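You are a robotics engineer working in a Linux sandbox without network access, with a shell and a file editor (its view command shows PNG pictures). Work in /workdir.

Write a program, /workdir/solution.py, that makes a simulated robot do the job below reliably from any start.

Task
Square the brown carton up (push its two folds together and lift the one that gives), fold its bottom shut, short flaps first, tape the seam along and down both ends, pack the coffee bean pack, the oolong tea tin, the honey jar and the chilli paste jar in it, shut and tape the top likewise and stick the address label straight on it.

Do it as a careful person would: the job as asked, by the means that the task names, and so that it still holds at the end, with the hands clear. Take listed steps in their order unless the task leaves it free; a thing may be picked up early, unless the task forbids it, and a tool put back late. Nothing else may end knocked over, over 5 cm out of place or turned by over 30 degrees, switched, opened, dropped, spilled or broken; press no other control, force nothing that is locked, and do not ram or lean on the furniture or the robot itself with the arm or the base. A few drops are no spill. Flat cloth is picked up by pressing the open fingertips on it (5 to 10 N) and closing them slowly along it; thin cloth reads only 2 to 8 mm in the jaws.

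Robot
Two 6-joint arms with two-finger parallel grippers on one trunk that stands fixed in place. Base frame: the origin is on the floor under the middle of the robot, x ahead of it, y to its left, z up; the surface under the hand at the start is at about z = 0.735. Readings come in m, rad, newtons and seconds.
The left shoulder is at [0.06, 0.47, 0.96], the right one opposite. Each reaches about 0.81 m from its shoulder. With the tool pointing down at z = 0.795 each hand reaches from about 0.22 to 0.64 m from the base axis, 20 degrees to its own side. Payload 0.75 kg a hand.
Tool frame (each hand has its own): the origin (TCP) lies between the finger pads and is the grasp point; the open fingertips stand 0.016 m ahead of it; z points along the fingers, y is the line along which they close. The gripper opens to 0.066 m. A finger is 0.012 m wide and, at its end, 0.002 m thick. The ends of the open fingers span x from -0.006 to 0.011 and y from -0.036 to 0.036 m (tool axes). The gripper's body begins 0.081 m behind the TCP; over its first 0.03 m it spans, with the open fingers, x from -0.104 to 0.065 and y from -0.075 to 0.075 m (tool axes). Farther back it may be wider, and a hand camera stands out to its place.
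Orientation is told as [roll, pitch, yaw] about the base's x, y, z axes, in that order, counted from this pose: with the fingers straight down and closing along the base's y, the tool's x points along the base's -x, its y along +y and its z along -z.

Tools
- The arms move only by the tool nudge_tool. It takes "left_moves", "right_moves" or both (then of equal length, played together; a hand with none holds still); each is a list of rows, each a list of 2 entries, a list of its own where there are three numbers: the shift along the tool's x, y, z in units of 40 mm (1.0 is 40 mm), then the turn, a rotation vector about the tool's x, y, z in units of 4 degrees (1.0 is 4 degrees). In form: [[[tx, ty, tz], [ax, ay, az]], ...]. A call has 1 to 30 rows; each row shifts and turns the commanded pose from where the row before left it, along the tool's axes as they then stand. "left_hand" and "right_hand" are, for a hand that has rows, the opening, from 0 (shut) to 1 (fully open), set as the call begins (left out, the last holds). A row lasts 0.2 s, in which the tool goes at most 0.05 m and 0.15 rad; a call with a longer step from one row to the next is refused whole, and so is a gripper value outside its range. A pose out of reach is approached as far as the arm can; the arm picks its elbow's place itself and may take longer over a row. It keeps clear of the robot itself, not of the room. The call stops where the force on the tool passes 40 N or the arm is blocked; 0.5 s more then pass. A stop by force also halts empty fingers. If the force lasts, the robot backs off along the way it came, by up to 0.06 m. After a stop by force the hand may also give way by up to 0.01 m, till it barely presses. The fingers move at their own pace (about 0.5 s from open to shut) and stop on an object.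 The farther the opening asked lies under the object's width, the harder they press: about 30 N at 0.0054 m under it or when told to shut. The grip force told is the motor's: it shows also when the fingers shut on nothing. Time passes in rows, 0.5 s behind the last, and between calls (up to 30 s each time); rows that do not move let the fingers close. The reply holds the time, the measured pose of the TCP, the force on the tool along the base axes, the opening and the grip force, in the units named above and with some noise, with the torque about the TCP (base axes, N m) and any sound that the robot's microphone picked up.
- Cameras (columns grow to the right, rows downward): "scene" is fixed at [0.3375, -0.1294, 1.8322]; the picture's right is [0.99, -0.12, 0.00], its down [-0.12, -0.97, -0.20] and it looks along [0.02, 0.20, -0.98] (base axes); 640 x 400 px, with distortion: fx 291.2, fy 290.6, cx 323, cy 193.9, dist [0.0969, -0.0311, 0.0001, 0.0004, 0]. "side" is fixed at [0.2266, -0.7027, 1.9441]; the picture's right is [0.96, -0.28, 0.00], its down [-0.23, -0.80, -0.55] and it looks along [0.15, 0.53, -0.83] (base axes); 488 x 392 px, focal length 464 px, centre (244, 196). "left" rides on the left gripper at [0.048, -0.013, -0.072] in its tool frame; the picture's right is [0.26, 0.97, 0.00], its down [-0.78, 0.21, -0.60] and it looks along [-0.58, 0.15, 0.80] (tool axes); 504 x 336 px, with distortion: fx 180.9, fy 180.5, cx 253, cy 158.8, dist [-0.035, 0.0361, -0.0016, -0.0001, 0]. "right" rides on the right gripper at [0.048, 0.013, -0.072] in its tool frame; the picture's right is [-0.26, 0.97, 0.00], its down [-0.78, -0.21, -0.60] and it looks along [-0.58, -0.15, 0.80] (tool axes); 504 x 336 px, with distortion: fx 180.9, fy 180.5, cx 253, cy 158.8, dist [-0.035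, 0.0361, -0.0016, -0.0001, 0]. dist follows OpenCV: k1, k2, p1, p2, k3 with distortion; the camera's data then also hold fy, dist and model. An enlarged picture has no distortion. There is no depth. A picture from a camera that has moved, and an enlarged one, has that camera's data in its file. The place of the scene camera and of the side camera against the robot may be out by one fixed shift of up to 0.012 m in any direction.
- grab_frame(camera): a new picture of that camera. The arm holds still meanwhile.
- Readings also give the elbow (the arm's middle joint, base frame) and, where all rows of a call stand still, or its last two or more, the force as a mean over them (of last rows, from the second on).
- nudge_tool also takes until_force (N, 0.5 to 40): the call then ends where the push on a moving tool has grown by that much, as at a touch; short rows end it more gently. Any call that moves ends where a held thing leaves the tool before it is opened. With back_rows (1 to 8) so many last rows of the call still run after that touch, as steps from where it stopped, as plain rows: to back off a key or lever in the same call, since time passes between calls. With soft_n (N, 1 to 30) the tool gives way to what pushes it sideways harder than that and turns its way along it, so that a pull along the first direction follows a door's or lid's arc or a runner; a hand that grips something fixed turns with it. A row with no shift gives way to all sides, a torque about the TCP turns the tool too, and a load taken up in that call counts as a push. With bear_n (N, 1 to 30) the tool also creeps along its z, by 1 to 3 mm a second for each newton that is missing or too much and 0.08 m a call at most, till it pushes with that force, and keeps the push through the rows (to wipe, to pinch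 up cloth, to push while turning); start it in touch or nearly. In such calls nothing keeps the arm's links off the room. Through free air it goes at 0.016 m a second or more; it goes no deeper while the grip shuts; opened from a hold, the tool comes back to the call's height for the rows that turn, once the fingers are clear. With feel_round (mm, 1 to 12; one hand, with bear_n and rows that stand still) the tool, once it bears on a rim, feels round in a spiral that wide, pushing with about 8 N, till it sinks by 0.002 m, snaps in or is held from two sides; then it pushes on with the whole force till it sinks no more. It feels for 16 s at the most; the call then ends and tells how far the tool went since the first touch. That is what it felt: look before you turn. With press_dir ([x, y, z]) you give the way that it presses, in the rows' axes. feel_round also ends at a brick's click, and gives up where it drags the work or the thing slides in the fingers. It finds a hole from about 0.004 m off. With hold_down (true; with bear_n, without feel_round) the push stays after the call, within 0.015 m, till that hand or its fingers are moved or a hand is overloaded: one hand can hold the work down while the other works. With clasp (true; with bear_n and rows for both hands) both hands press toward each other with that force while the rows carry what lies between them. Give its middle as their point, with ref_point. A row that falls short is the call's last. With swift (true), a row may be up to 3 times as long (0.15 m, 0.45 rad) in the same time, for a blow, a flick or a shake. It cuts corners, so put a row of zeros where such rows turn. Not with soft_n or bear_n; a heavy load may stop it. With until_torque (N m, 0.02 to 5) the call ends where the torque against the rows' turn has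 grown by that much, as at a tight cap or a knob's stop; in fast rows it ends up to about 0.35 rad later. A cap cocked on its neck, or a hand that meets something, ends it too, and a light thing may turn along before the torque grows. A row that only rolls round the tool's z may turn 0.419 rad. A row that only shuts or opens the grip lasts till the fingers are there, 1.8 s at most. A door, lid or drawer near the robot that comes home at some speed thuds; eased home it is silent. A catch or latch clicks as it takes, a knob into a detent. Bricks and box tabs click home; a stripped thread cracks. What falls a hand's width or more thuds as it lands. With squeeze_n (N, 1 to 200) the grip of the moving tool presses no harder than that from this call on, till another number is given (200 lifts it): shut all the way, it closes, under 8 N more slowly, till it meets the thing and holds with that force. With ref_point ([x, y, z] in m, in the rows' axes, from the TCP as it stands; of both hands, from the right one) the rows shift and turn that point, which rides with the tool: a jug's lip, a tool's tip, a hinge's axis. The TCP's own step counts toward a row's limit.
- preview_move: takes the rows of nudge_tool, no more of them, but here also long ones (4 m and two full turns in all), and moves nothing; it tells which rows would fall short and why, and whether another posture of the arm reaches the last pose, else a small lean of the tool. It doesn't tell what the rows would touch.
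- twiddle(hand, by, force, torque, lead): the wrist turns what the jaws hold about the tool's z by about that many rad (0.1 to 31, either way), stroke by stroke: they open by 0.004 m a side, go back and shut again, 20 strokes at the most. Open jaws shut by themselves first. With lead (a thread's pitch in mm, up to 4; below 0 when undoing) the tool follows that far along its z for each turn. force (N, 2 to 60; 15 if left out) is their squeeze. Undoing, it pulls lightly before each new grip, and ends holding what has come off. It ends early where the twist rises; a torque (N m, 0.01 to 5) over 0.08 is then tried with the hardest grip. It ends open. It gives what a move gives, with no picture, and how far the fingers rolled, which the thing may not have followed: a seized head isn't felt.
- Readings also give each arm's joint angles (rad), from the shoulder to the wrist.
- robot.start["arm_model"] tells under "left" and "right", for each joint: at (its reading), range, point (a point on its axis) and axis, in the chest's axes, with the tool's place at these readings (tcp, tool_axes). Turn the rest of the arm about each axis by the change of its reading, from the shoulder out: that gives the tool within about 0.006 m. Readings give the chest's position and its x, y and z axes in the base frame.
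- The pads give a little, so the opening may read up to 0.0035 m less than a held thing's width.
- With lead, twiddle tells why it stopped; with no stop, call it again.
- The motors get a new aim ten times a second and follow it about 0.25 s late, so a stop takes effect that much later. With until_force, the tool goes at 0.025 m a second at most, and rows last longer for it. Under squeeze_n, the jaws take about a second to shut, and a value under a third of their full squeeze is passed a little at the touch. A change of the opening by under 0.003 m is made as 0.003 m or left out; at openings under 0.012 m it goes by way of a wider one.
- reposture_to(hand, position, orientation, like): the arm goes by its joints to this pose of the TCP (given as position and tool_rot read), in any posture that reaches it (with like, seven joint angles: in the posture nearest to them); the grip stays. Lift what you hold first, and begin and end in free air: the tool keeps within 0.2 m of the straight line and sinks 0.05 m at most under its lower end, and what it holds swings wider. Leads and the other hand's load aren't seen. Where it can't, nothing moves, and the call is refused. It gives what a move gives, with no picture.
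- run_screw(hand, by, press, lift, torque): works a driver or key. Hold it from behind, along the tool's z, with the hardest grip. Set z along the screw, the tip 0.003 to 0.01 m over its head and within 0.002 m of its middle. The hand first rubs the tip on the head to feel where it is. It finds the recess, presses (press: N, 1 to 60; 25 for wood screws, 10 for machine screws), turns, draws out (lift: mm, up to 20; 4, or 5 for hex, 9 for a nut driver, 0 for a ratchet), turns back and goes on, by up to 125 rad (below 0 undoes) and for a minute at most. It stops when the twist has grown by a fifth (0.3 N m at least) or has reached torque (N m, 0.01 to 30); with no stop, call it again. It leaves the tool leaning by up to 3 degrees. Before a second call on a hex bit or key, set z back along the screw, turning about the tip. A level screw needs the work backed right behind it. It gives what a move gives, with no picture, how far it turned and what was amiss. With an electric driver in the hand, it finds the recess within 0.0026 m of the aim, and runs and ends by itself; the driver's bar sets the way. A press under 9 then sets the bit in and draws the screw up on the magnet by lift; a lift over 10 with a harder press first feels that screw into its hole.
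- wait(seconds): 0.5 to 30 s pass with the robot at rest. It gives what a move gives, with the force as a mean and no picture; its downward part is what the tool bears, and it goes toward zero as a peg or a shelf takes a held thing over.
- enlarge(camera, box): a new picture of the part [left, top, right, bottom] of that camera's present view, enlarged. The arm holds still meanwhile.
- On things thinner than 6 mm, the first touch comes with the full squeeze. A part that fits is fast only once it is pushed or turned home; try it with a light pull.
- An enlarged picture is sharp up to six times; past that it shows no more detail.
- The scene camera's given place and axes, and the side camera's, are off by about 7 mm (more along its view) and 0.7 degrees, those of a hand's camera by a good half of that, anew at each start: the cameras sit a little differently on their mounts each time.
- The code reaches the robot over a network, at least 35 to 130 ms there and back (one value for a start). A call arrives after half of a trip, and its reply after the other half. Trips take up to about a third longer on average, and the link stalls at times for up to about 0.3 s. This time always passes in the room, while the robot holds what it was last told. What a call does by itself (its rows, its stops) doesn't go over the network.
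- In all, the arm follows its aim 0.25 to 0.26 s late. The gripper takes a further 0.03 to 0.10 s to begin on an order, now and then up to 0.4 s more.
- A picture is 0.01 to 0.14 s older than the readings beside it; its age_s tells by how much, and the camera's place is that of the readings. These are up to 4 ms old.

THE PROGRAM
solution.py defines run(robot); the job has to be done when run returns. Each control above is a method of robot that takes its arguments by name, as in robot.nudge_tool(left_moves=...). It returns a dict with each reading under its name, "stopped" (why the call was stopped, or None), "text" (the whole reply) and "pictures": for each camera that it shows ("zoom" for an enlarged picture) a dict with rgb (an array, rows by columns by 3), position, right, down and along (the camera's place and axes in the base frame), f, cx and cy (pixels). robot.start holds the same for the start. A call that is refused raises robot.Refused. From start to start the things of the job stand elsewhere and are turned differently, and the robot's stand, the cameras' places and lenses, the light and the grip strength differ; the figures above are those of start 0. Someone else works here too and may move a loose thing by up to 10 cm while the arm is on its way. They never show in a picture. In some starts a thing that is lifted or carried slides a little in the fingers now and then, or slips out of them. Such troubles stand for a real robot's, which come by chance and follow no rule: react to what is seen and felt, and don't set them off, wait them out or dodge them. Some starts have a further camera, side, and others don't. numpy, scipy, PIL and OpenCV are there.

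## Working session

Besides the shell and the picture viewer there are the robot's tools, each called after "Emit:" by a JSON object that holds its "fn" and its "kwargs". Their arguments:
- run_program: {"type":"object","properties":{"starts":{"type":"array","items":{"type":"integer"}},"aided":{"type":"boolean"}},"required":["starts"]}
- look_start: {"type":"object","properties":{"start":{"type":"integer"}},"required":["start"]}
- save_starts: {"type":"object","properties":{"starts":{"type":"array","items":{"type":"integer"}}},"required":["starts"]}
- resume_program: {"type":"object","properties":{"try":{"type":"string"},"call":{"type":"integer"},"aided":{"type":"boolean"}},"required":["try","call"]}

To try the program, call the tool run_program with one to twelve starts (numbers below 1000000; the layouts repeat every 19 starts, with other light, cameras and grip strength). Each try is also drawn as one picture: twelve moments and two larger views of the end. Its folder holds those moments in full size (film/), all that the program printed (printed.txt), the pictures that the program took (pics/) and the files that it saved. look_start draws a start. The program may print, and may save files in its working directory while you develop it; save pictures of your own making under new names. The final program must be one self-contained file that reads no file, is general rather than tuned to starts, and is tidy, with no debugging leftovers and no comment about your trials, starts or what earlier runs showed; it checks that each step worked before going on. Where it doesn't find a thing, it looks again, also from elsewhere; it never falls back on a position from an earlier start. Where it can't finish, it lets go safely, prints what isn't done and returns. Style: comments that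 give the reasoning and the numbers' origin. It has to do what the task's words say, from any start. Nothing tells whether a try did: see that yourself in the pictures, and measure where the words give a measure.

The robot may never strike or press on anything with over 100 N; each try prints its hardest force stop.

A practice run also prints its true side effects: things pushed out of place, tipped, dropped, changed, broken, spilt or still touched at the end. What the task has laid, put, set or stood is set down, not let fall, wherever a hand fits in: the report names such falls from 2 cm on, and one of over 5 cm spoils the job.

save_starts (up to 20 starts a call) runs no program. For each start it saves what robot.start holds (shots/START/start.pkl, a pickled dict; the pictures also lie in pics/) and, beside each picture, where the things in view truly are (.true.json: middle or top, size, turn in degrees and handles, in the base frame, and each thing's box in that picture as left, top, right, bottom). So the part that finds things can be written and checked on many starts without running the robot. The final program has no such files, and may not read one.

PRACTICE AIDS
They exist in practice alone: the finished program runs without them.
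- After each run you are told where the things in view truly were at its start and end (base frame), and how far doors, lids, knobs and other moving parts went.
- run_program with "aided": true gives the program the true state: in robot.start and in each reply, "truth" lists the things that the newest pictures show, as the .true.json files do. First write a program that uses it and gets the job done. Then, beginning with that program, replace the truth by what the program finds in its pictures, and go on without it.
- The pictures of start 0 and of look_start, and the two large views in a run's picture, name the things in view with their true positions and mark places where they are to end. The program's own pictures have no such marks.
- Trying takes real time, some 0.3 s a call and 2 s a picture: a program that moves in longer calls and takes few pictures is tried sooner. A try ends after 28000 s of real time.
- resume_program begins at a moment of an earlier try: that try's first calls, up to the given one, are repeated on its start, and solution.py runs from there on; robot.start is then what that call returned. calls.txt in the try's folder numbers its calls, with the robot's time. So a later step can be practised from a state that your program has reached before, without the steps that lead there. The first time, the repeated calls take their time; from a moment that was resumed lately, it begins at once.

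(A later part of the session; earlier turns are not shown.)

Emit:
{"fn": "run_program", "kwargs": {"starts": [0,2,4,6,8,9,11,12,14,17,18,28], "aided": true}}

```text
start 0: the program ran to its end; ended at 169 s after 99 calls; force stops 0; side effects: none; picture: runs/089_start0/film.png
truly, at the start (base frame, m): brown carton middle [0.418, 0.085, 0.737], turned -91.0 degrees; coffee bean pack middle [0.379, 0.392, 0.779], turned 102.0 degrees; brown carton inside top [0.373, 0.085, 0.813], turned -91.0 degrees; oolong tea tin middle [0.36, 0.48, 0.776], turned 102.0 degrees; honey jar middle [0.467, 0.41, 0.771], turned 102.0 degrees; chilli paste jar middle [0.448, 0.498, 0.765], turned 102.0 degrees; address label middle [0.444, -0.406, 0.81], turned -90.0 degrees; flat produce tray middle [0.413, 0.445, 0.742], turned 102.0 degrees; brown carton back bottom flap middle [0.327, -0.064, 0.746], turned to 0.0 degrees (shut 90.0, open 0.0); brown carton front bottom flap middle [0.329, 0.086, 0.737], turned to 0.0 degrees (shut 90.0, open 0.0); brown carton back wall middle [0.416, -0.065, 0.746], turned to 178.0 degrees (shut 90.0, open 0.0); brown carton left bottom flap middle [0.334, 0.121, 0.743], turned to 0.0 degrees (shut 90.0, open 0.0); brown carton left wall middle [0.419, 0.12, 0.743], turned to 2.0 degrees (shut 90.0, open 0.0); brown carton back top flap middle [0.504, -0.067, 0.746], turned to 0.0 degrees (shut 90.0, open 0.0); brown carton front top flap middle [0.507, 0.083, 0.737], turned to 0.0 degrees (shut 90.0, open 0.0); brown carton left top flap middle [0.504, 0.118, 0.743], turned to 0.0 degrees (shut 90.0, open 0.0)
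truly, at the end (base frame, m): brown carton middle [0.418, 0.085, 0.737], turned -91.0 degrees; coffee bean pack middle [0.379, 0.392, 0.779], turned 102.0 degrees; brown carton inside top [0.373, 0.085, 0.813], turned -91.0 degrees; oolong tea tin middle [0.36, 0.48, 0.776], turned 102.0 degrees; honey jar middle [0.467, 0.41, 0.771], turned 102.0 degrees; chilli paste jar middle [0.448, 0.498, 0.765], turned 102.0 degrees; address label middle [0.444, -0.406, 0.81], turned -90.0 degrees
truly, parts that move: brown carton back bottom flap turns from 90 (shut) to 0 (open) degrees: 0 at the start, 0 to 0 on the way, 0 at the end; brown carton front bottom flap turns from 90 (shut) to 0 (open) degrees: 0 at the start, 0 to 0 on the way, 0 at the end; brown carton back wall turns from 90 (shut) to 0 (open) degrees: 178 at the start, 178 to 178 on the way, 178 at the end; brown carton left bottom flap turns from 90 (shut) to 0 (open) degrees: 0 at the start, 0 to 0 on the way, 0 at the end; brown carton left wall turns from 90 (shut) to 0 (open) degrees: 2 at the start, 2 to 2 on the way, 2 at the end; brown carton back top flap turns from 90 (shut) to 0 (open) degrees: 0 at the start, 0 to 0 on the way, 0 at the end; brown carton front top flap turns from 90 (shut) to 0 (open) degrees: 0 at the start, 0 to 0 on the way, 0 at the end; brown carton left top flap turns from 90 (shut) to 0 (open) degrees: 0 at the start, 0 to 0 on the way, 0 at the end

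start 2: the program ran to its end; ended at 171 s after 100 calls; force stops 0; side effects: none; picture: runs/089_start2/film.png
truly, at the start (base frame, m): brown carton middle [0.421, 0.072, 0.737], turned -95.0 degrees; coffee bean pack middle [0.436, 0.263, 0.779], turned 171.0 degrees; brown carton inside top [0.377, 0.076, 0.813], turned -95.0 degrees; oolong tea tin middle [0.347, 0.278, 0.776], turned 171.0 degrees; honey jar middle [0.451, 0.352, 0.771], turned 171.0 degrees; chilli paste jar middle [0.362, 0.367, 0.765], turned 171.0 degrees; address label middle [0.444, -0.406, 0.81], turned -90.0 degrees; brown carton back bottom flap middle [0.319, -0.069, 0.746], turned to 0.0 degrees (shut 90.0, open 0.0); brown carton back wall middle [0.408, -0.077, 0.746], turned to 178.0 degrees (shut 90.0, open 0.0); brown carton front bottom flap middle [0.333, 0.08, 0.737], turned to 0.0 degrees (shut 90.0, open 0.0); brown carton back top flap middle [0.496, -0.086, 0.746], turned to 0.0 degrees (shut 90.0, open 0.0); brown carton left bottom flap middle [0.34, 0.115, 0.743], turned to 0.0 degrees (shut 90.0, open 0.0); brown carton left wall middle [0.425, 0.107, 0.743], turned to 2.0 degrees (shut 90.0, open 0.0); brown carton front top flap middle [0.51, 0.064, 0.737], turned to 0.0 degrees (shut 90.0, open 0.0); brown carton left top flap middle [0.509, 0.099, 0.743], turned to 0.0 degrees (shut 90.0, open 0.0); red tape gun middle [0.455, -0.261, 0.764], turned 1.0 degrees
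truly, at the end (base frame, m): brown carton middle [0.421, 0.072, 0.737], turned -95.0 degrees; coffee bean pack middle [0.436, 0.263, 0.779], turned 171.0 degrees; brown carton inside top [0.377, 0.076, 0.813], turned -95.0 degrees; oolong tea tin middle [0.347, 0.278, 0.776], turned 171.0 degrees; honey jar middle [0.451, 0.352, 0.771], turned 171.0 degrees; chilli paste jar middle [0.362, 0.367, 0.765], turned 171.0 degrees; address label middle [0.444, -0.406, 0.81], turned -90.0 degrees
truly, parts that move: brown carton back bottom flap turns from 90 (shut) to 0 (open) degrees: 0 at the start, 0 to 0 on the way, 0 at the end; brown carton back wall turns from 90 (shut) to 0 (open) degrees: 178 at the start, 178 to 178 on the way, 178 at the end; brown carton front bottom flap turns from 90 (shut) to 0 (open) degrees: 0 at the start, 0 to 0 on the way, 0 at the end; brown carton back top flap turns from 90 (shut) to 0 (open) degrees: 0 at the start, 0 to 0 on the way, 0 at the end; brown carton left bottom flap turns from 90 (shut) to 0 (open) degrees: 0 at the start, 0 to 0 on the way, 0 at the end; brown carton left wall turns from 90 (shut) to 0 (open) degrees: 2 at the start, 2 to 2 on the way, 2 at the end; brown carton front top flap turns from 90 (shut) to 0 (open) degrees: 0 at the start, 0 to 0 on the way, 0 at the end; brown carton left top flap turns from 90 (shut) to 0 (open) degrees: 0 at the start, 0 to 0 on the way, 0 at the end

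start 4: the program ran to its end; ended at 171 s after 99 calls; force stops 0; side effects: none; picture: runs/089_start4/film.png
truly, at the start (base frame, m): brown carton middle [0.375, 0.031, 0.737], turned -84.0 degrees; coffee bean pack middle [0.396, 0.375, 0.779], turned -49.0 degrees; brown carton inside top [0.331, 0.026, 0.813], turned -84.0 degrees; oolong tea tin middle [0.455, 0.307, 0.776], turned -49.0 degrees; honey jar middle [0.328, 0.316, 0.771], turned -49.0 degrees; chilli paste jar middle [0.387, 0.248, 0.765], turned -49.0 degrees; address label middle [0.394, -0.456, 0.81], turned -90.0 degrees; brown carton back wall middle [0.392, -0.118, 0.746], turned to 178.0 degrees (shut 90.0, open 0.0); brown carton back bottom flap middle [0.303, -0.128, 0.746], turned to 0.0 degrees (shut 90.0, open 0.0); brown carton front bottom flap middle [0.287, 0.021, 0.737], turned to 0.0 degrees (shut 90.0, open 0.0); brown carton back top flap middle [0.48, -0.108, 0.746], turned to 0.0 degrees (shut 90.0, open 0.0); brown carton left wall middle [0.372, 0.066, 0.743], turned to 2.0 degrees (shut 90.0, open 0.0); brown carton left bottom flap middle [0.287, 0.057, 0.743], turned to 0.0 degrees (shut 90.0, open 0.0); brown carton front top flap middle [0.464, 0.041, 0.737], turned to 0.0 degrees (shut 90.0, open 0.0); brown carton left top flap middle [0.456, 0.075, 0.743], turned to 0.0 degrees (shut 90.0, open 0.0); red tape gun middle [0.407, -0.299, 0.764], turned 4.0 degrees
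truly, at the end (base frame, m): brown carton middle [0.375, 0.031, 0.737], turned -84.0 degrees; coffee bean pack middle [0.396, 0.375, 0.779], turned -49.0 degrees; brown carton inside top [0.331, 0.026, 0.813], turned -84.0 degrees; oolong tea tin middle [0.455, 0.307, 0.776], turned -49.0 degrees; honey jar middle [0.328, 0.316, 0.771], turned -49.0 degrees; chilli paste jar middle [0.387, 0.248, 0.765], turned -49.0 degrees; address label middle [0.394, -0.456, 0.81], turned -90.0 degrees; label feeder middle [0.42, -0.456, 0.772], turned -90.0 degrees
truly, parts that move: brown carton back wall turns from 90 (shut) to 0 (open) degrees: 178 at the start, 178 to 178 on the way, 178 at the end; brown carton back bottom flap turns from 90 (shut) to 0 (open) degrees: 0 at the start, 0 to 0 on the way, 0 at the end; brown carton front bottom flap turns from 90 (shut) to 0 (open) degrees: 0 at the start, 0 to 0 on the way, 0 at the end; brown carton back top flap turns from 90 (shut) to 0 (open) degrees: 0 at the start, 0 to 0 on the way, 0 at the end; brown carton left wall turns from 90 (shut) to 0 (open) degrees: 2 at the start, 2 to 2 on the way, 2 at the end; brown carton left bottom flap turns from 90 (shut) to 0 (open) degrees: 0 at the start, 0 to 0 on the way, 0 at the end; brown carton front top flap turns from 90 (shut) to 0 (open) degrees: 0 at the start, 0 to 0 on the way, 0 at the end; brown carton left top flap turns from 90 (shut) to 0 (open) degrees: 0 at the start, 0 to 0 on the way, 0 at the end

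start 6: the program ran to its end; ended at 176 s after 99 calls; force stops 0; side effects: none; picture: runs/089_start6/film.png
truly, at the start (base frame, m): brown carton middle [0.445, 0.229, 0.737], turned -90.0 degrees; coffee bean pack middle [0.482, 0.45, 0.779], turned -158.0 degrees; brown carton inside top [0.4, 0.229, 0.813], turned -90.0 degrees; oolong tea tin middle [0.399, 0.417, 0.776], turned -158.0 degrees; honey jar middle [0.449, 0.533, 0.771], turned -158.0 degrees; chilli paste jar middle [0.366, 0.5, 0.765], turned -158.0 degrees; address label middle [0.444, -0.256, 0.81], turned -90.0 degrees; flat produce tray middle [0.424, 0.475, 0.742], turned -158.0 degrees; label feeder middle [0.47, -0.256, 0.772], turned -90.0 degrees; brown carton left bottom flap middle [0.36, 0.264, 0.743], turned to 0.0 degrees (shut 90.0, open 0.0); brown carton left wall middle [0.445, 0.264, 0.743], turned to 2.0 degrees (shut 90.0, open 0.0); brown carton front bottom flap middle [0.356, 0.229, 0.737], turned to 0.0 degrees (shut 90.0, open 0.0); brown carton left top flap middle [0.53, 0.264, 0.743], turned to 0.0 degrees (shut 90.0, open 0.0)
truly, at the end (base frame, m): coffee bean pack middle [0.482, 0.45, 0.779], turned -158.0 degrees; brown carton inside top [0.4, 0.229, 0.813], turned -90.0 degrees; oolong tea tin middle [0.399, 0.417, 0.776], turned -158.0 degrees; honey jar middle [0.449, 0.533, 0.771], turned -158.0 degrees; chilli paste jar middle [0.366, 0.5, 0.765], turned -158.0 degrees; address label middle [0.444, -0.256, 0.81], turned -90.0 degrees
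truly, parts that move: brown carton left bottom flap turns from 90 (shut) to 0 (open) degrees: 0 at the start, 0 to 0 on the way, 0 at the end; brown carton left wall turns from 90 (shut) to 0 (open) degrees: 2 at the start, 2 to 2 on the way, 2 at the end; brown carton front bottom flap turns from 90 (shut) to 0 (open) degrees: 0 at the start, 0 to 0 on the way, 0 at the end; brown carton left top flap turns from 90 (shut) to 0 (open) degrees: 0 at the start, 0 to 0 on the way, 0 at the end; brown carton front top flap turns from 90 (shut) to 0 (open) degrees: 0 at the start, 0 to 0 on the way, 0 at the end; brown carton back bottom flap turns from 90 (shut) to 0 (open) degrees: 0 at the start, 0 to 0 on the way, 0 at the end; brown carton back wall turns from 90 (shut) to 0 (open) degrees: 178 at the start, 178 to 178 on the way, 178 at the end; brown carton back top flap turns from 90 (shut) to 0 (open) degrees: 0 at the start, 0 to 0 on the way, 0 at the end

start 8: the program ran to its end; ended at 172 s after 99 calls; force stops 0; side effects: none; picture: runs/089_start8/film.png
truly, at the start (base frame, m): brown carton middle [0.372, 0.176, 0.737], turned -92.0 degrees; coffee bean pack middle [0.43, 0.433, 0.779], turned -127.0 degrees; brown carton inside top [0.328, 0.178, 0.813], turned -92.0 degrees; oolong tea tin middle [0.375, 0.362, 0.776], turned -127.0 degrees; honey jar middle [0.359, 0.488, 0.771], turned -127.0 degrees; chilli paste jar middle [0.304, 0.417, 0.765], turned -127.0 degrees; address label middle [0.394, -0.306, 0.81], turned -90.0 degrees; brown carton back bottom flap middle [0.277, 0.03, 0.746], turned to 0.0 degrees (shut 90.0, open 0.0); brown carton back wall middle [0.366, 0.027, 0.746], turned to 178.0 degrees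 (shut 90.0, open 0.0); brown carton back top flap middle [0.454, 0.023, 0.746], turned to 0.0 degrees (shut 90.0, open 0.0); brown carton front bottom flap middle [0.283, 0.18, 0.737], turned to 0.0 degrees (shut 90.0, open 0.0); flat produce tray middle [0.367, 0.425, 0.742], turned -127.0 degrees; brown carton left bottom flap middle [0.289, 0.215, 0.743], turned to 0.0 degrees (shut 90.0, open 0.0); brown carton left wall middle [0.374, 0.211, 0.743], turned to 2.0 degrees (shut 90.0, open 0.0); red tape gun middle [0.409, -0.165, 0.764], turned 0.0 degrees; brown carton front top flap middle [0.461, 0.172, 0.737], turned to 0.0 degrees (shut 90.0, open 0.0)
truly, at the end (base frame, m): brown carton middle [0.372, 0.176, 0.737], turned -92.0 degrees; coffee bean pack middle [0.43, 0.433, 0.779], turned -127.0 degrees; brown carton inside top [0.328, 0.178, 0.813], turned -92.0 degrees; oolong tea tin middle [0.375, 0.362, 0.776], turned -127.0 degrees; honey jar middle [0.359, 0.488, 0.771], turned -127.0 degrees; chilli paste jar middle [0.304, 0.417, 0.765], turned -127.0 degrees; address label middle [0.394, -0.306, 0.81], turned -90.0 degrees
truly, parts that move: brown carton back bottom flap turns from 90 (shut) to 0 (open) degrees: 0 at the start, 0 to 0 on the way, 0 at the end; brown carton back wall turns from 90 (shut) to 0 (open) degrees: 178 at the start, 178 to 178 on the way, 178 at the end; brown carton back top flap turns from 90 (shut) to 0 (open) degrees: 0 at the start, 0 to 0 on the way, 0 at the end; brown carton front bottom flap turns from 90 (shut) to 0 (open) degrees: 0 at the start, 0 to 0 on the way, 0 at the end; brown carton left bottom flap turns from 90 (shut) to 0 (open) degrees: 0 at the start, 0 to 0 on the way, 0 at the end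; brown carton left wall turns from 90 (shut) to 0 (open) degrees: 2 at the start, 2 to 2 on the way, 2 at the end; brown carton front top flap turns from 90 (shut) to 0 (open) degrees: 0 at the start, 0 to 0 on the way, 0 at the end; brown carton left top flap turns from 90 (shut) to 0 (open) degrees: 0 at the start, 0 to 0 on the way, 0 at the end

start 9: the program ran to its end; ended at 173 s after 99 calls; force stops 0; side effects: none; picture: runs/089_start9/film.png
truly, at the start (base frame, m): brown carton middle [0.475, 0.043, 0.737], turned -84.0 degrees; coffee bean pack middle [0.486, 0.291, 0.779], turned 117.0 degrees; brown carton inside top [0.431, 0.038, 0.813], turned -84.0 degrees; oolong tea tin middle [0.445, 0.371, 0.776], turned 117.0 degrees; honey jar middle [0.566, 0.332, 0.771], turned 117.0 degrees; chilli paste jar middle [0.525, 0.412, 0.765], turned 117.0 degrees; address label middle [0.494, -0.456, 0.81], turned -90.0 degrees; flat produce tray middle [0.505, 0.351, 0.742], turned 117.0 degrees; brown carton left bottom flap middle [0.387, 0.069, 0.743], turned to 0.0 degrees (shut 90.0, open 0.0); brown carton left wall middle [0.472, 0.078, 0.743], turned to 2.0 degrees (shut 90.0, open 0.0); brown carton back bottom flap middle [0.402, -0.116, 0.746], turned to 0.0 degrees (shut 90.0, open 0.0); brown carton left top flap middle [0.556, 0.086, 0.743], turned to 0.0 degrees (shut 90.0, open 0.0); brown carton front bottom flap middle [0.387, 0.034, 0.737], turned to 0.0 degrees (shut 90.0, open 0.0); brown carton front top flap middle [0.564, 0.052, 0.737], turned to 0.0 degrees (shut 90.0, open 0.0); brown carton back wall middle [0.491, -0.106, 0.746], turned to 178.0 degrees (shut 90.0, open 0.0); brown carton back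 top flap middle [0.579, -0.097, 0.746], turned to 0.0 degrees (shut 90.0, open 0.0)
truly, at the end (base frame, m): brown carton middle [0.475, 0.043, 0.737], turned -84.0 degrees; coffee bean pack middle [0.486, 0.291, 0.779], turned 117.0 degrees; brown carton inside top [0.431, 0.038, 0.813], turned -84.0 degrees; oolong tea tin middle [0.445, 0.371, 0.776], turned 117.0 degrees; honey jar middle [0.566, 0.332, 0.771], turned 117.0 degrees; chilli paste jar middle [0.525, 0.412, 0.765], turned 117.0 degrees; address label middle [0.494, -0.456, 0.81], turned -90.0 degrees
truly, parts that move: brown carton left bottom flap turns from 90 (shut) to 0 (open) degrees: 0 at the start, 0 to 0 on the way, 0 at the end; brown carton left wall turns from 90 (shut) to 0 (open) degrees: 2 at the start, 2 to 2 on the way, 2 at the end; brown carton back bottom flap turns from 90 (shut) to 0 (open) degrees: 0 at the start, 0 to 0 on the way, 0 at the end; brown carton left top flap turns from 90 (shut) to 0 (open) degrees: 0 at the start, 0 to 0 on the way, 0 at the end; brown carton front bottom flap turns from 90 (shut) to 0 (open) degrees: 0 at the start, 0 to 0 on the way, 0 at the end; brown carton front top flap turns from 90 (shut) to 0 (open) degrees: 0 at the start, 0 to 0 on the way, 0 at the end; brown carton back wall turns from 90 (shut) to 0 (open) degrees: 178 at the start, 178 to 178 on the way, 178 at the end; brown carton back top flap turns from 90 (shut) to 0 (open) degrees: 0 at the start, 0 to 0 on the way, 0 at the end

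start 11: the program ran to its end; ended at 171 s after 99 calls; force stops 0; side effects: none; picture: runs/089_start11/film.png
truly, at the start (base frame, m): coffee bean pack middle [0.52, 0.31, 0.779], turned 102.0 degrees; brown carton inside top [0.45, 0.029, 0.813], turned -90.0 degrees; oolong tea tin middle [0.502, 0.398, 0.776], turned 102.0 degrees; honey jar middle [0.608, 0.328, 0.771], turned 102.0 degrees; chilli paste jar middle [0.59, 0.416, 0.765], turned 102.0 degrees; address label middle [0.494, -0.456, 0.81], turned -90.0 degrees; brown carton back bottom flap middle [0.406, -0.121, 0.746], turned to 0.0 degrees (shut 90.0, open 0.0); brown carton right bottom flap middle [0.41, -0.156, 0.739], turned to -0.0 degrees (shut 90.0, open 0.0); brown carton front bottom flap middle [0.406, 0.029, 0.737], turned to 0.0 degrees (shut 90.0, open 0.0); brown carton left bottom flap middle [0.41, 0.064, 0.743], turned to 0.0 degrees (shut 90.0, open 0.0); brown carton back wall middle [0.495, -0.121, 0.746], turned to 178.0 degrees (shut 90.0, open 0.0); brown carton right wall middle [0.495, -0.156, 0.739], turned to 2.0 degrees (shut 90.0, open 0.0); brown carton left wall middle [0.495, 0.064, 0.743], turned to 2.0 degrees (shut 90.0, open 0.0); brown carton back top flap middle [0.584, -0.121, 0.746], turned to 0.0 degrees (shut 90.0, open 0.0); brown carton front top flap middle [0.584, 0.029, 0.737], turned to 0.0 degrees (shut 90.0, open 0.0); brown carton left top flap middle [0.58, 0.064, 0.743], turned to 0.0 degrees (shut 90.0, open 0.0)
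truly, at the end (base frame, m): brown carton middle [0.495, 0.029, 0.737], turned -90.0 degrees; coffee bean pack middle [0.52, 0.31, 0.779], turned 102.0 degrees; brown carton inside top [0.45, 0.029, 0.813], turned -90.0 degrees; oolong tea tin middle [0.502, 0.398, 0.776], turned 102.0 degrees; honey jar middle [0.608, 0.328, 0.771], turned 102.0 degrees; chilli paste jar middle [0.59, 0.416, 0.765], turned 102.0 degrees; address label middle [0.494, -0.456, 0.81], turned -90.0 degrees
truly, parts that move: brown carton back bottom flap turns from 90 (shut) to 0 (open) degrees: 0 at the start, 0 to 0 on the way, 0 at the end; brown carton right bottom flap turns from 90 (shut) to 0 (open) degrees: -0 at the start, -0 to -0 on the way, -0 at the end; brown carton front bottom flap turns from 90 (shut) to 0 (open) degrees: 0 at the start, 0 to 0 on the way, 0 at the end; brown carton left bottom flap turns from 90 (shut) to 0 (open) degrees: 0 at the start, 0 to 0 on the way, 0 at the end; brown carton back wall turns from 90 (shut) to 0 (open) degrees: 178 at the start, 178 to 178 on the way, 178 at the end; brown carton right wall turns from 90 (shut) to 0 (open) degrees: 2 at the start, 2 to 2 on the way, 2 at the end; brown carton left wall turns from 90 (shut) to 0 (open) degrees: 2 at the start, 2 to 2 on the way, 2 at the end; brown carton back top flap turns from 90 (shut) to 0 (open) degrees: 0 at the start, 0 to 0 on the way, 0 at the end

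start 12: the program ran to its end; ended at 168 s after 100 calls; force stops 0; side effects: none; picture: runs/089_start12/film.png
truly, at the start (base frame, m): brown carton middle [0.436, 0.242, 0.737], turned -95.0 degrees; coffee bean pack middle [0.496, 0.608, 0.779], turned -66.0 degrees; brown carton inside top [0.391, 0.245, 0.813], turned -95.0 degrees; oolong tea tin middle [0.534, 0.526, 0.776], turned -66.0 degrees; honey jar middle [0.414, 0.57, 0.771], turned -66.0 degrees; chilli paste jar middle [0.452, 0.488, 0.765], turned -66.0 degrees; address label middle [0.444, -0.256, 0.81], turned -90.0 degrees; brown carton back bottom flap middle [0.335, 0.1, 0.746], turned to 0.0 degrees (shut 90.0, open 0.0); brown carton back wall middle [0.423, 0.092, 0.746], turned to 178.0 degrees (shut 90.0, open 0.0); red tape gun middle [0.448, -0.112, 0.764], turned 0.0 degrees; brown carton back top flap middle [0.512, 0.085, 0.746], turned to 0.0 degrees (shut 90.0, open 0.0); brown carton front bottom flap middle [0.347, 0.249, 0.737], turned to 0.0 degrees (shut 90.0, open 0.0); brown carton left bottom flap middle [0.354, 0.284, 0.743], turned to 0.0 degrees (shut 90.0, open 0.0); brown carton left wall middle [0.439, 0.277, 0.743], turned to 2.0 degrees (shut 90.0, open 0.0); label feeder middle [0.47, -0.256, 0.772], turned -90.0 degrees; brown carton front top flap middle [0.524, 0.234, 0.737], turned to 0.0 degrees (shut 90.0, open 0.0)
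truly, at the end (base frame, m): brown carton middle [0.436, 0.242, 0.737], turned -95.0 degrees; coffee bean pack middle [0.496, 0.608, 0.779], turned -66.0 degrees; brown carton inside top [0.391, 0.245, 0.813], turned -95.0 degrees; oolong tea tin middle [0.534, 0.526, 0.776], turned -66.0 degrees; honey jar middle [0.414, 0.57, 0.771], turned -66.0 degrees; chilli paste jar middle [0.452, 0.488, 0.765], turned -66.0 degrees; address label middle [0.444, -0.256, 0.81], turned -90.0 degrees
truly, parts that move: brown carton back bottom flap turns from 90 (shut) to 0 (open) degrees: 0 at the start, 0 to 0 on the way, 0 at the end; brown carton back wall turns from 90 (shut) to 0 (open) degrees: 178 at the start, 178 to 178 on the way, 178 at the end; brown carton back top flap turns from 90 (shut) to 0 (open) degrees: 0 at the start, 0 to 0 on the way, 0 at the end; brown carton front bottom flap turns from 90 (shut) to 0 (open) degrees: 0 at the start, 0 to 0 on the way, 0 at the end; brown carton left bottom flap turns from 90 (shut) to 0 (open) degrees: 0 at the start, 0 to 0 on the way, 0 at the end; brown carton left wall turns from 90 (shut) to 0 (open) degrees: 2 at the start, 2 to 2 on the way, 2 at the end; brown carton front top flap turns from 90 (shut) to 0 (open) degrees: 0 at the start, 0 to 0 on the way, 0 at the end; brown carton left top flap turns from 90 (shut) to 0 (open) degrees: 0 at the start, 0 to 0 on the way, 0 at the end

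start 14: the program ran to its end; ended at 174 s after 100 calls; force stops 0; side effects: none; picture: runs/089_start14/film.png
truly, at the start (base frame, m): coffee bean pack middle [0.527, 0.384, 0.779], turned 102.0 degrees; brown carton inside top [0.377, 0.071, 0.813], turned -95.0 degrees; oolong tea tin middle [0.508, 0.472, 0.776], turned 102.0 degrees; honey jar middle [0.615, 0.403, 0.771], turned 102.0 degrees; chilli paste jar middle [0.596, 0.491, 0.765], turned 102.0 degrees; address label middle [0.444, -0.406, 0.81], turned -90.0 degrees; brown carton back bottom flap middle [0.32, -0.075, 0.746], turned to 0.0 degrees (shut 90.0, open 0.0); brown carton back wall middle [0.408, -0.082, 0.746], turned to 178.0 degrees (shut 90.0, open 0.0); brown carton right bottom flap middle [0.321, -0.11, 0.739], turned to -0.0 degrees (shut 90.0, open 0.0); brown carton front bottom flap middle [0.333, 0.075, 0.737], turned to 0.0 degrees (shut 90.0, open 0.0); brown carton right wall middle [0.405, -0.117, 0.739], turned to 2.0 degrees (shut 90.0, open 0.0); brown carton left bottom flap middle [0.34, 0.109, 0.743], turned to 0.0 degrees (shut 90.0, open 0.0); brown carton left wall middle [0.424, 0.102, 0.743], turned to 2.0 degrees (shut 90.0, open 0.0); brown carton back top flap middle [0.497, -0.09, 0.746], turned to 0.0 degrees (shut 90.0, open 0.0); brown carton front top flap middle [0.51, 0.06, 0.737], turned to 0.0 degrees (shut 90.0, open 0.0); brown carton left top flap middle [0.509, 0.095, 0.743], turned to 0.0 degrees (shut 90.0, open 0.0)
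truly, at the end (base frame, m): brown carton middle [0.421, 0.067, 0.737], turned -95.0 degrees; coffee bean pack middle [0.527, 0.384, 0.779], turned 102.0 degrees; brown carton inside top [0.377, 0.071, 0.813], turned -95.0 degrees; oolong tea tin middle [0.508, 0.472, 0.776], turned 102.0 degrees; honey jar middle [0.615, 0.403, 0.771], turned 102.0 degrees; chilli paste jar middle [0.596, 0.491, 0.765], turned 102.0 degrees; address label middle [0.444, -0.406, 0.81], turned -90.0 degrees
truly, parts that move: brown carton back bottom flap turns from 90 (shut) to 0 (open) degrees: 0 at the start, 0 to 0 on the way, 0 at the end; brown carton back wall turns from 90 (shut) to 0 (open) degrees: 178 at the start, 178 to 178 on the way, 178 at the end; brown carton right bottom flap turns from 90 (shut) to 0 (open) degrees: -0 at the start, -0 to -0 on the way, -0 at the end; brown carton front bottom flap turns from 90 (shut) to 0 (open) degrees: 0 at the start, 0 to 0 on the way, 0 at the end; brown carton right wall turns from 90 (shut) to 0 (open) degrees: 2 at the start, 2 to 2 on the way, 2 at the end; brown carton left bottom flap turns from 90 (shut) to 0 (open) degrees: 0 at the start, 0 to 0 on the way, 0 at the end; brown carton left wall turns from 90 (shut) to 0 (open) degrees: 2 at the start, 2 to 2 on the way, 2 at the end; brown carton back top flap turns from 90 (shut) to 0 (open) degrees: 0 at the start, 0 to 0 on the way, 0 at the end

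start 17: the program ran to its end; ended at 174 s after 100 calls; force stops 0; side effects: none; picture: runs/089_start17/film.png
truly, at the start (base frame, m): brown carton middle [0.445, 0.08, 0.737], turned -90.0 degrees; coffee bean pack middle [0.35, 0.324, 0.779], turned 95.0 degrees; brown carton inside top [0.4, 0.079, 0.813], turned -90.0 degrees; oolong tea tin middle [0.343, 0.414, 0.776], turned 95.0 degrees; honey jar middle [0.44, 0.331, 0.771], turned 95.0 degrees; chilli paste jar middle [0.433, 0.421, 0.765], turned 95.0 degrees; address label middle [0.444, -0.406, 0.81], turned -90.0 degrees; brown carton back bottom flap middle [0.356, -0.07, 0.746], turned to 0.0 degrees (shut 90.0, open 0.0); brown carton back wall middle [0.445, -0.07, 0.746], turned to 178.0 degrees (shut 90.0, open 0.0); brown carton right bottom flap middle [0.36, -0.106, 0.739], turned to -0.0 degrees (shut 90.0, open 0.0); brown carton front bottom flap middle [0.356, 0.079, 0.737], turned to 0.0 degrees (shut 90.0, open 0.0); brown carton left bottom flap middle [0.36, 0.115, 0.743], turned to 0.0 degrees (shut 90.0, open 0.0); brown carton left wall middle [0.445, 0.115, 0.743], turned to 2.0 degrees (shut 90.0, open 0.0); brown carton back top flap middle [0.534, -0.07, 0.746], turned to 0.0 degrees (shut 90.0, open 0.0); brown carton front top flap middle [0.534, 0.08, 0.737], turned to 0.0 degrees (shut 90.0, open 0.0); brown carton left top flap middle [0.53, 0.115, 0.743], turned to 0.0 degrees (shut 90.0, open 0.0)
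truly, at the end (base frame, m): brown carton middle [0.445, 0.08, 0.737], turned -90.0 degrees; coffee bean pack middle [0.35, 0.324, 0.779], turned 95.0 degrees; brown carton inside top [0.4, 0.079, 0.813], turned -90.0 degrees; oolong tea tin middle [0.343, 0.414, 0.776], turned 95.0 degrees; honey jar middle [0.44, 0.331, 0.771], turned 95.0 degrees; chilli paste jar middle [0.433, 0.421, 0.765], turned 95.0 degrees; address label middle [0.444, -0.406, 0.81], turned -90.0 degrees
truly, parts that move: brown carton back bottom flap turns from 90 (shut) to 0 (open) degrees: 0 at the start, 0 to 0 on the way, 0 at the end; brown carton back wall turns from 90 (shut) to 0 (open) degrees: 178 at the start, 178 to 178 on the way, 178 at the end; brown carton right bottom flap turns from 90 (shut) to 0 (open) degrees: -0 at the start, -0 to -0 on the way, -0 at the end; brown carton front bottom flap turns from 90 (shut) to 0 (open) degrees: 0 at the start, 0 to 0 on the way, 0 at the end; brown carton left bottom flap turns from 90 (shut) to 0 (open) degrees: 0 at the start, 0 to 0 on the way, 0 at the end; brown carton left wall turns from 90 (shut) to 0 (open) degrees: 2 at the start, 2 to 2 on the way, 2 at the end; brown carton back top flap turns from 90 (shut) to 0 (open) degrees: 0 at the start, 0 to 0 on the way, 0 at the end; brown carton front top flap turns from 90 (shut) to 0 (open) degrees: 0 at the start, 0 to 0 on the way, 0 at the end

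start 18: the program ran to its end; ended at 172 s after 100 calls; force stops 0; side effects: none; picture: runs/089_start18/film.png
truly, at the start (base frame, m): brown carton middle [0.411, 0.177, 0.737], turned -79.0 degrees; coffee bean pack middle [0.483, 0.458, 0.779], turned -160.0 degrees; brown carton inside top [0.367, 0.168, 0.813], turned -79.0 degrees; oolong tea tin middle [0.398, 0.428, 0.776], turned -160.0 degrees; honey jar middle [0.452, 0.543, 0.771], turned -160.0 degrees; chilli paste jar middle [0.368, 0.513, 0.765], turned -160.0 degrees; address label middle [0.444, -0.306, 0.81], turned -90.0 degrees; brown carton back bottom flap middle [0.354, 0.012, 0.746], turned to 0.0 degrees (shut 90.0, open 0.0); brown carton back wall middle [0.441, 0.03, 0.746], turned to 178.0 degrees (shut 90.0, open 0.0); brown carton front bottom flap middle [0.324, 0.159, 0.737], turned to 0.0 degrees (shut 90.0, open 0.0); brown carton left bottom flap middle [0.321, 0.194, 0.743], turned to 0.0 degrees (shut 90.0, open 0.0); red tape gun middle [0.459, -0.153, 0.764], turned -2.0 degrees; brown carton left wall middle [0.404, 0.211, 0.743], turned to 2.0 degrees (shut 90.0, open 0.0); brown carton back top flap middle [0.528, 0.047, 0.746], turned to 0.0 degrees (shut 90.0, open 0.0); flat produce tray middle [0.425, 0.486, 0.742], turned -160.0 degrees; brown carton front top flap middle [0.498, 0.194, 0.737], turned to 0.0 degrees (shut 90.0, open 0.0)
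truly, at the end (base frame, m): brown carton middle [0.411, 0.177, 0.737], turned -79.0 degrees; coffee bean pack middle [0.483, 0.458, 0.779], turned -160.0 degrees; brown carton inside top [0.367, 0.168, 0.813], turned -79.0 degrees; oolong tea tin middle [0.398, 0.428, 0.776], turned -160.0 degrees; honey jar middle [0.452, 0.543, 0.771], turned -160.0 degrees; chilli paste jar middle [0.368, 0.513, 0.765], turned -160.0 degrees; address label middle [0.444, -0.306, 0.81], turned -90.0 degrees
truly, parts that move: brown carton back bottom flap turns from 90 (shut) to 0 (open) degrees: 0 at the start, 0 to 0 on the way, 0 at the end; brown carton back wall turns from 90 (shut) to 0 (open) degrees: 178 at the start, 178 to 178 on the way, 178 at the end; brown carton front bottom flap turns from 90 (shut) to 0 (open) degrees: 0 at the start, 0 to 0 on the way, 0 at the end; brown carton left bottom flap turns from 90 (shut) to 0 (open) degrees: 0 at the start, 0 to 0 on the way, 0 at the end; brown carton left wall turns from 90 (shut) to 0 (open) degrees: 2 at the start, 2 to 2 on the way, 2 at the end; brown carton back top flap turns from 90 (shut) to 0 (open) degrees: 0 at the start, 0 to 0 on the way, 0 at the end; brown carton front top flap turns from 90 (shut) to 0 (open) degrees: 0 at the start, 0 to 0 on the way, 0 at the end; brown carton left top flap turns from 90 (shut) to 0 (open) degrees: 0 at the start, 0 to 0 on the way, 0 at the end

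start 28: the program ran to its end; ended at 172 s after 99 calls; force stops 0; side effects: none; picture: runs/089_start28/film.png
truly, at the start (base frame, m): brown carton middle [0.475, 0.043, 0.737], turned -84.0 degrees; coffee bean pack middle [0.486, 0.291, 0.779], turned 117.0 degrees; brown carton inside top [0.431, 0.038, 0.813], turned -84.0 degrees; oolong tea tin middle [0.445, 0.371, 0.776], turned 117.0 degrees; honey jar middle [0.566, 0.332, 0.771], turned 117.0 degrees; chilli paste jar middle [0.525, 0.412, 0.765], turned 117.0 degrees; address label middle [0.494, -0.456, 0.81], turned -90.0 degrees; brown carton back bottom flap middle [0.402, -0.116, 0.746], turned to 0.0 degrees (shut 90.0, open 0.0); brown carton front bottom flap middle [0.387, 0.034, 0.737], turned to 0.0 degrees (shut 90.0, open 0.0); brown carton back wall middle [0.491, -0.106, 0.746], turned to 178.0 degrees (shut 90.0, open 0.0); brown carton left bottom flap middle [0.387, 0.069, 0.743], turned to 0.0 degrees (shut 90.0, open 0.0); brown carton left wall middle [0.472, 0.078, 0.743], turned to 2.0 degrees (shut 90.0, open 0.0); flat produce tray middle [0.505, 0.351, 0.742], turned 117.0 degrees; brown carton back top flap middle [0.579, -0.097, 0.746], turned to 0.0 degrees (shut 90.0, open 0.0); brown carton front top flap middle [0.564, 0.052, 0.737], turned to 0.0 degrees (shut 90.0, open 0.0); brown carton left top flap middle [0.556, 0.086, 0.743], turned to 0.0 degrees (shut 90.0, open 0.0)
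truly, at the end (base frame, m): brown carton middle [0.475, 0.043, 0.737], turned -84.0 degrees; coffee bean pack middle [0.486, 0.291, 0.779], turned 117.0 degrees; brown carton inside top [0.431, 0.038, 0.813], turned -84.0 degrees; oolong tea tin middle [0.445, 0.371, 0.776], turned 117.0 degrees; honey jar middle [0.566, 0.332, 0.771], turned 117.0 degrees; chilli paste jar middle [0.525, 0.412, 0.765], turned 117.0 degrees; address label middle [0.494, -0.456, 0.81], turned -90.0 degrees
truly, parts that move: brown carton back bottom flap turns from 90 (shut) to 0 (open) degrees: 0 at the start, 0 to 0 on the way, 0 at the end; brown carton front bottom flap turns from 90 (shut) to 0 (open) degrees: 0 at the start, 0 to 0 on the way, 0 at the end; brown carton back wall turns from 90 (shut) to 0 (open) degrees: 178 at the start, 178 to 178 on the way, 178 at the end; brown carton left bottom flap turns from 90 (shut) to 0 (open) degrees: 0 at the start, 0 to 0 on the way, 0 at the end; brown carton left wall turns from 90 (shut) to 0 (open) degrees: 2 at the start, 2 to 2 on the way, 2 at the end; brown carton back top flap turns from 90 (shut) to 0 (open) degrees: 0 at the start, 0 to 0 on the way, 0 at the end; brown carton front top flap turns from 90 (shut) to 0 (open) degrees: 0 at the start, 0 to 0 on the way, 0 at the end; brown carton left top flap turns from 90 (shut) to 0 (open) degrees: 0 at the start, 0 to 0 on the way, 0 at the end
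```

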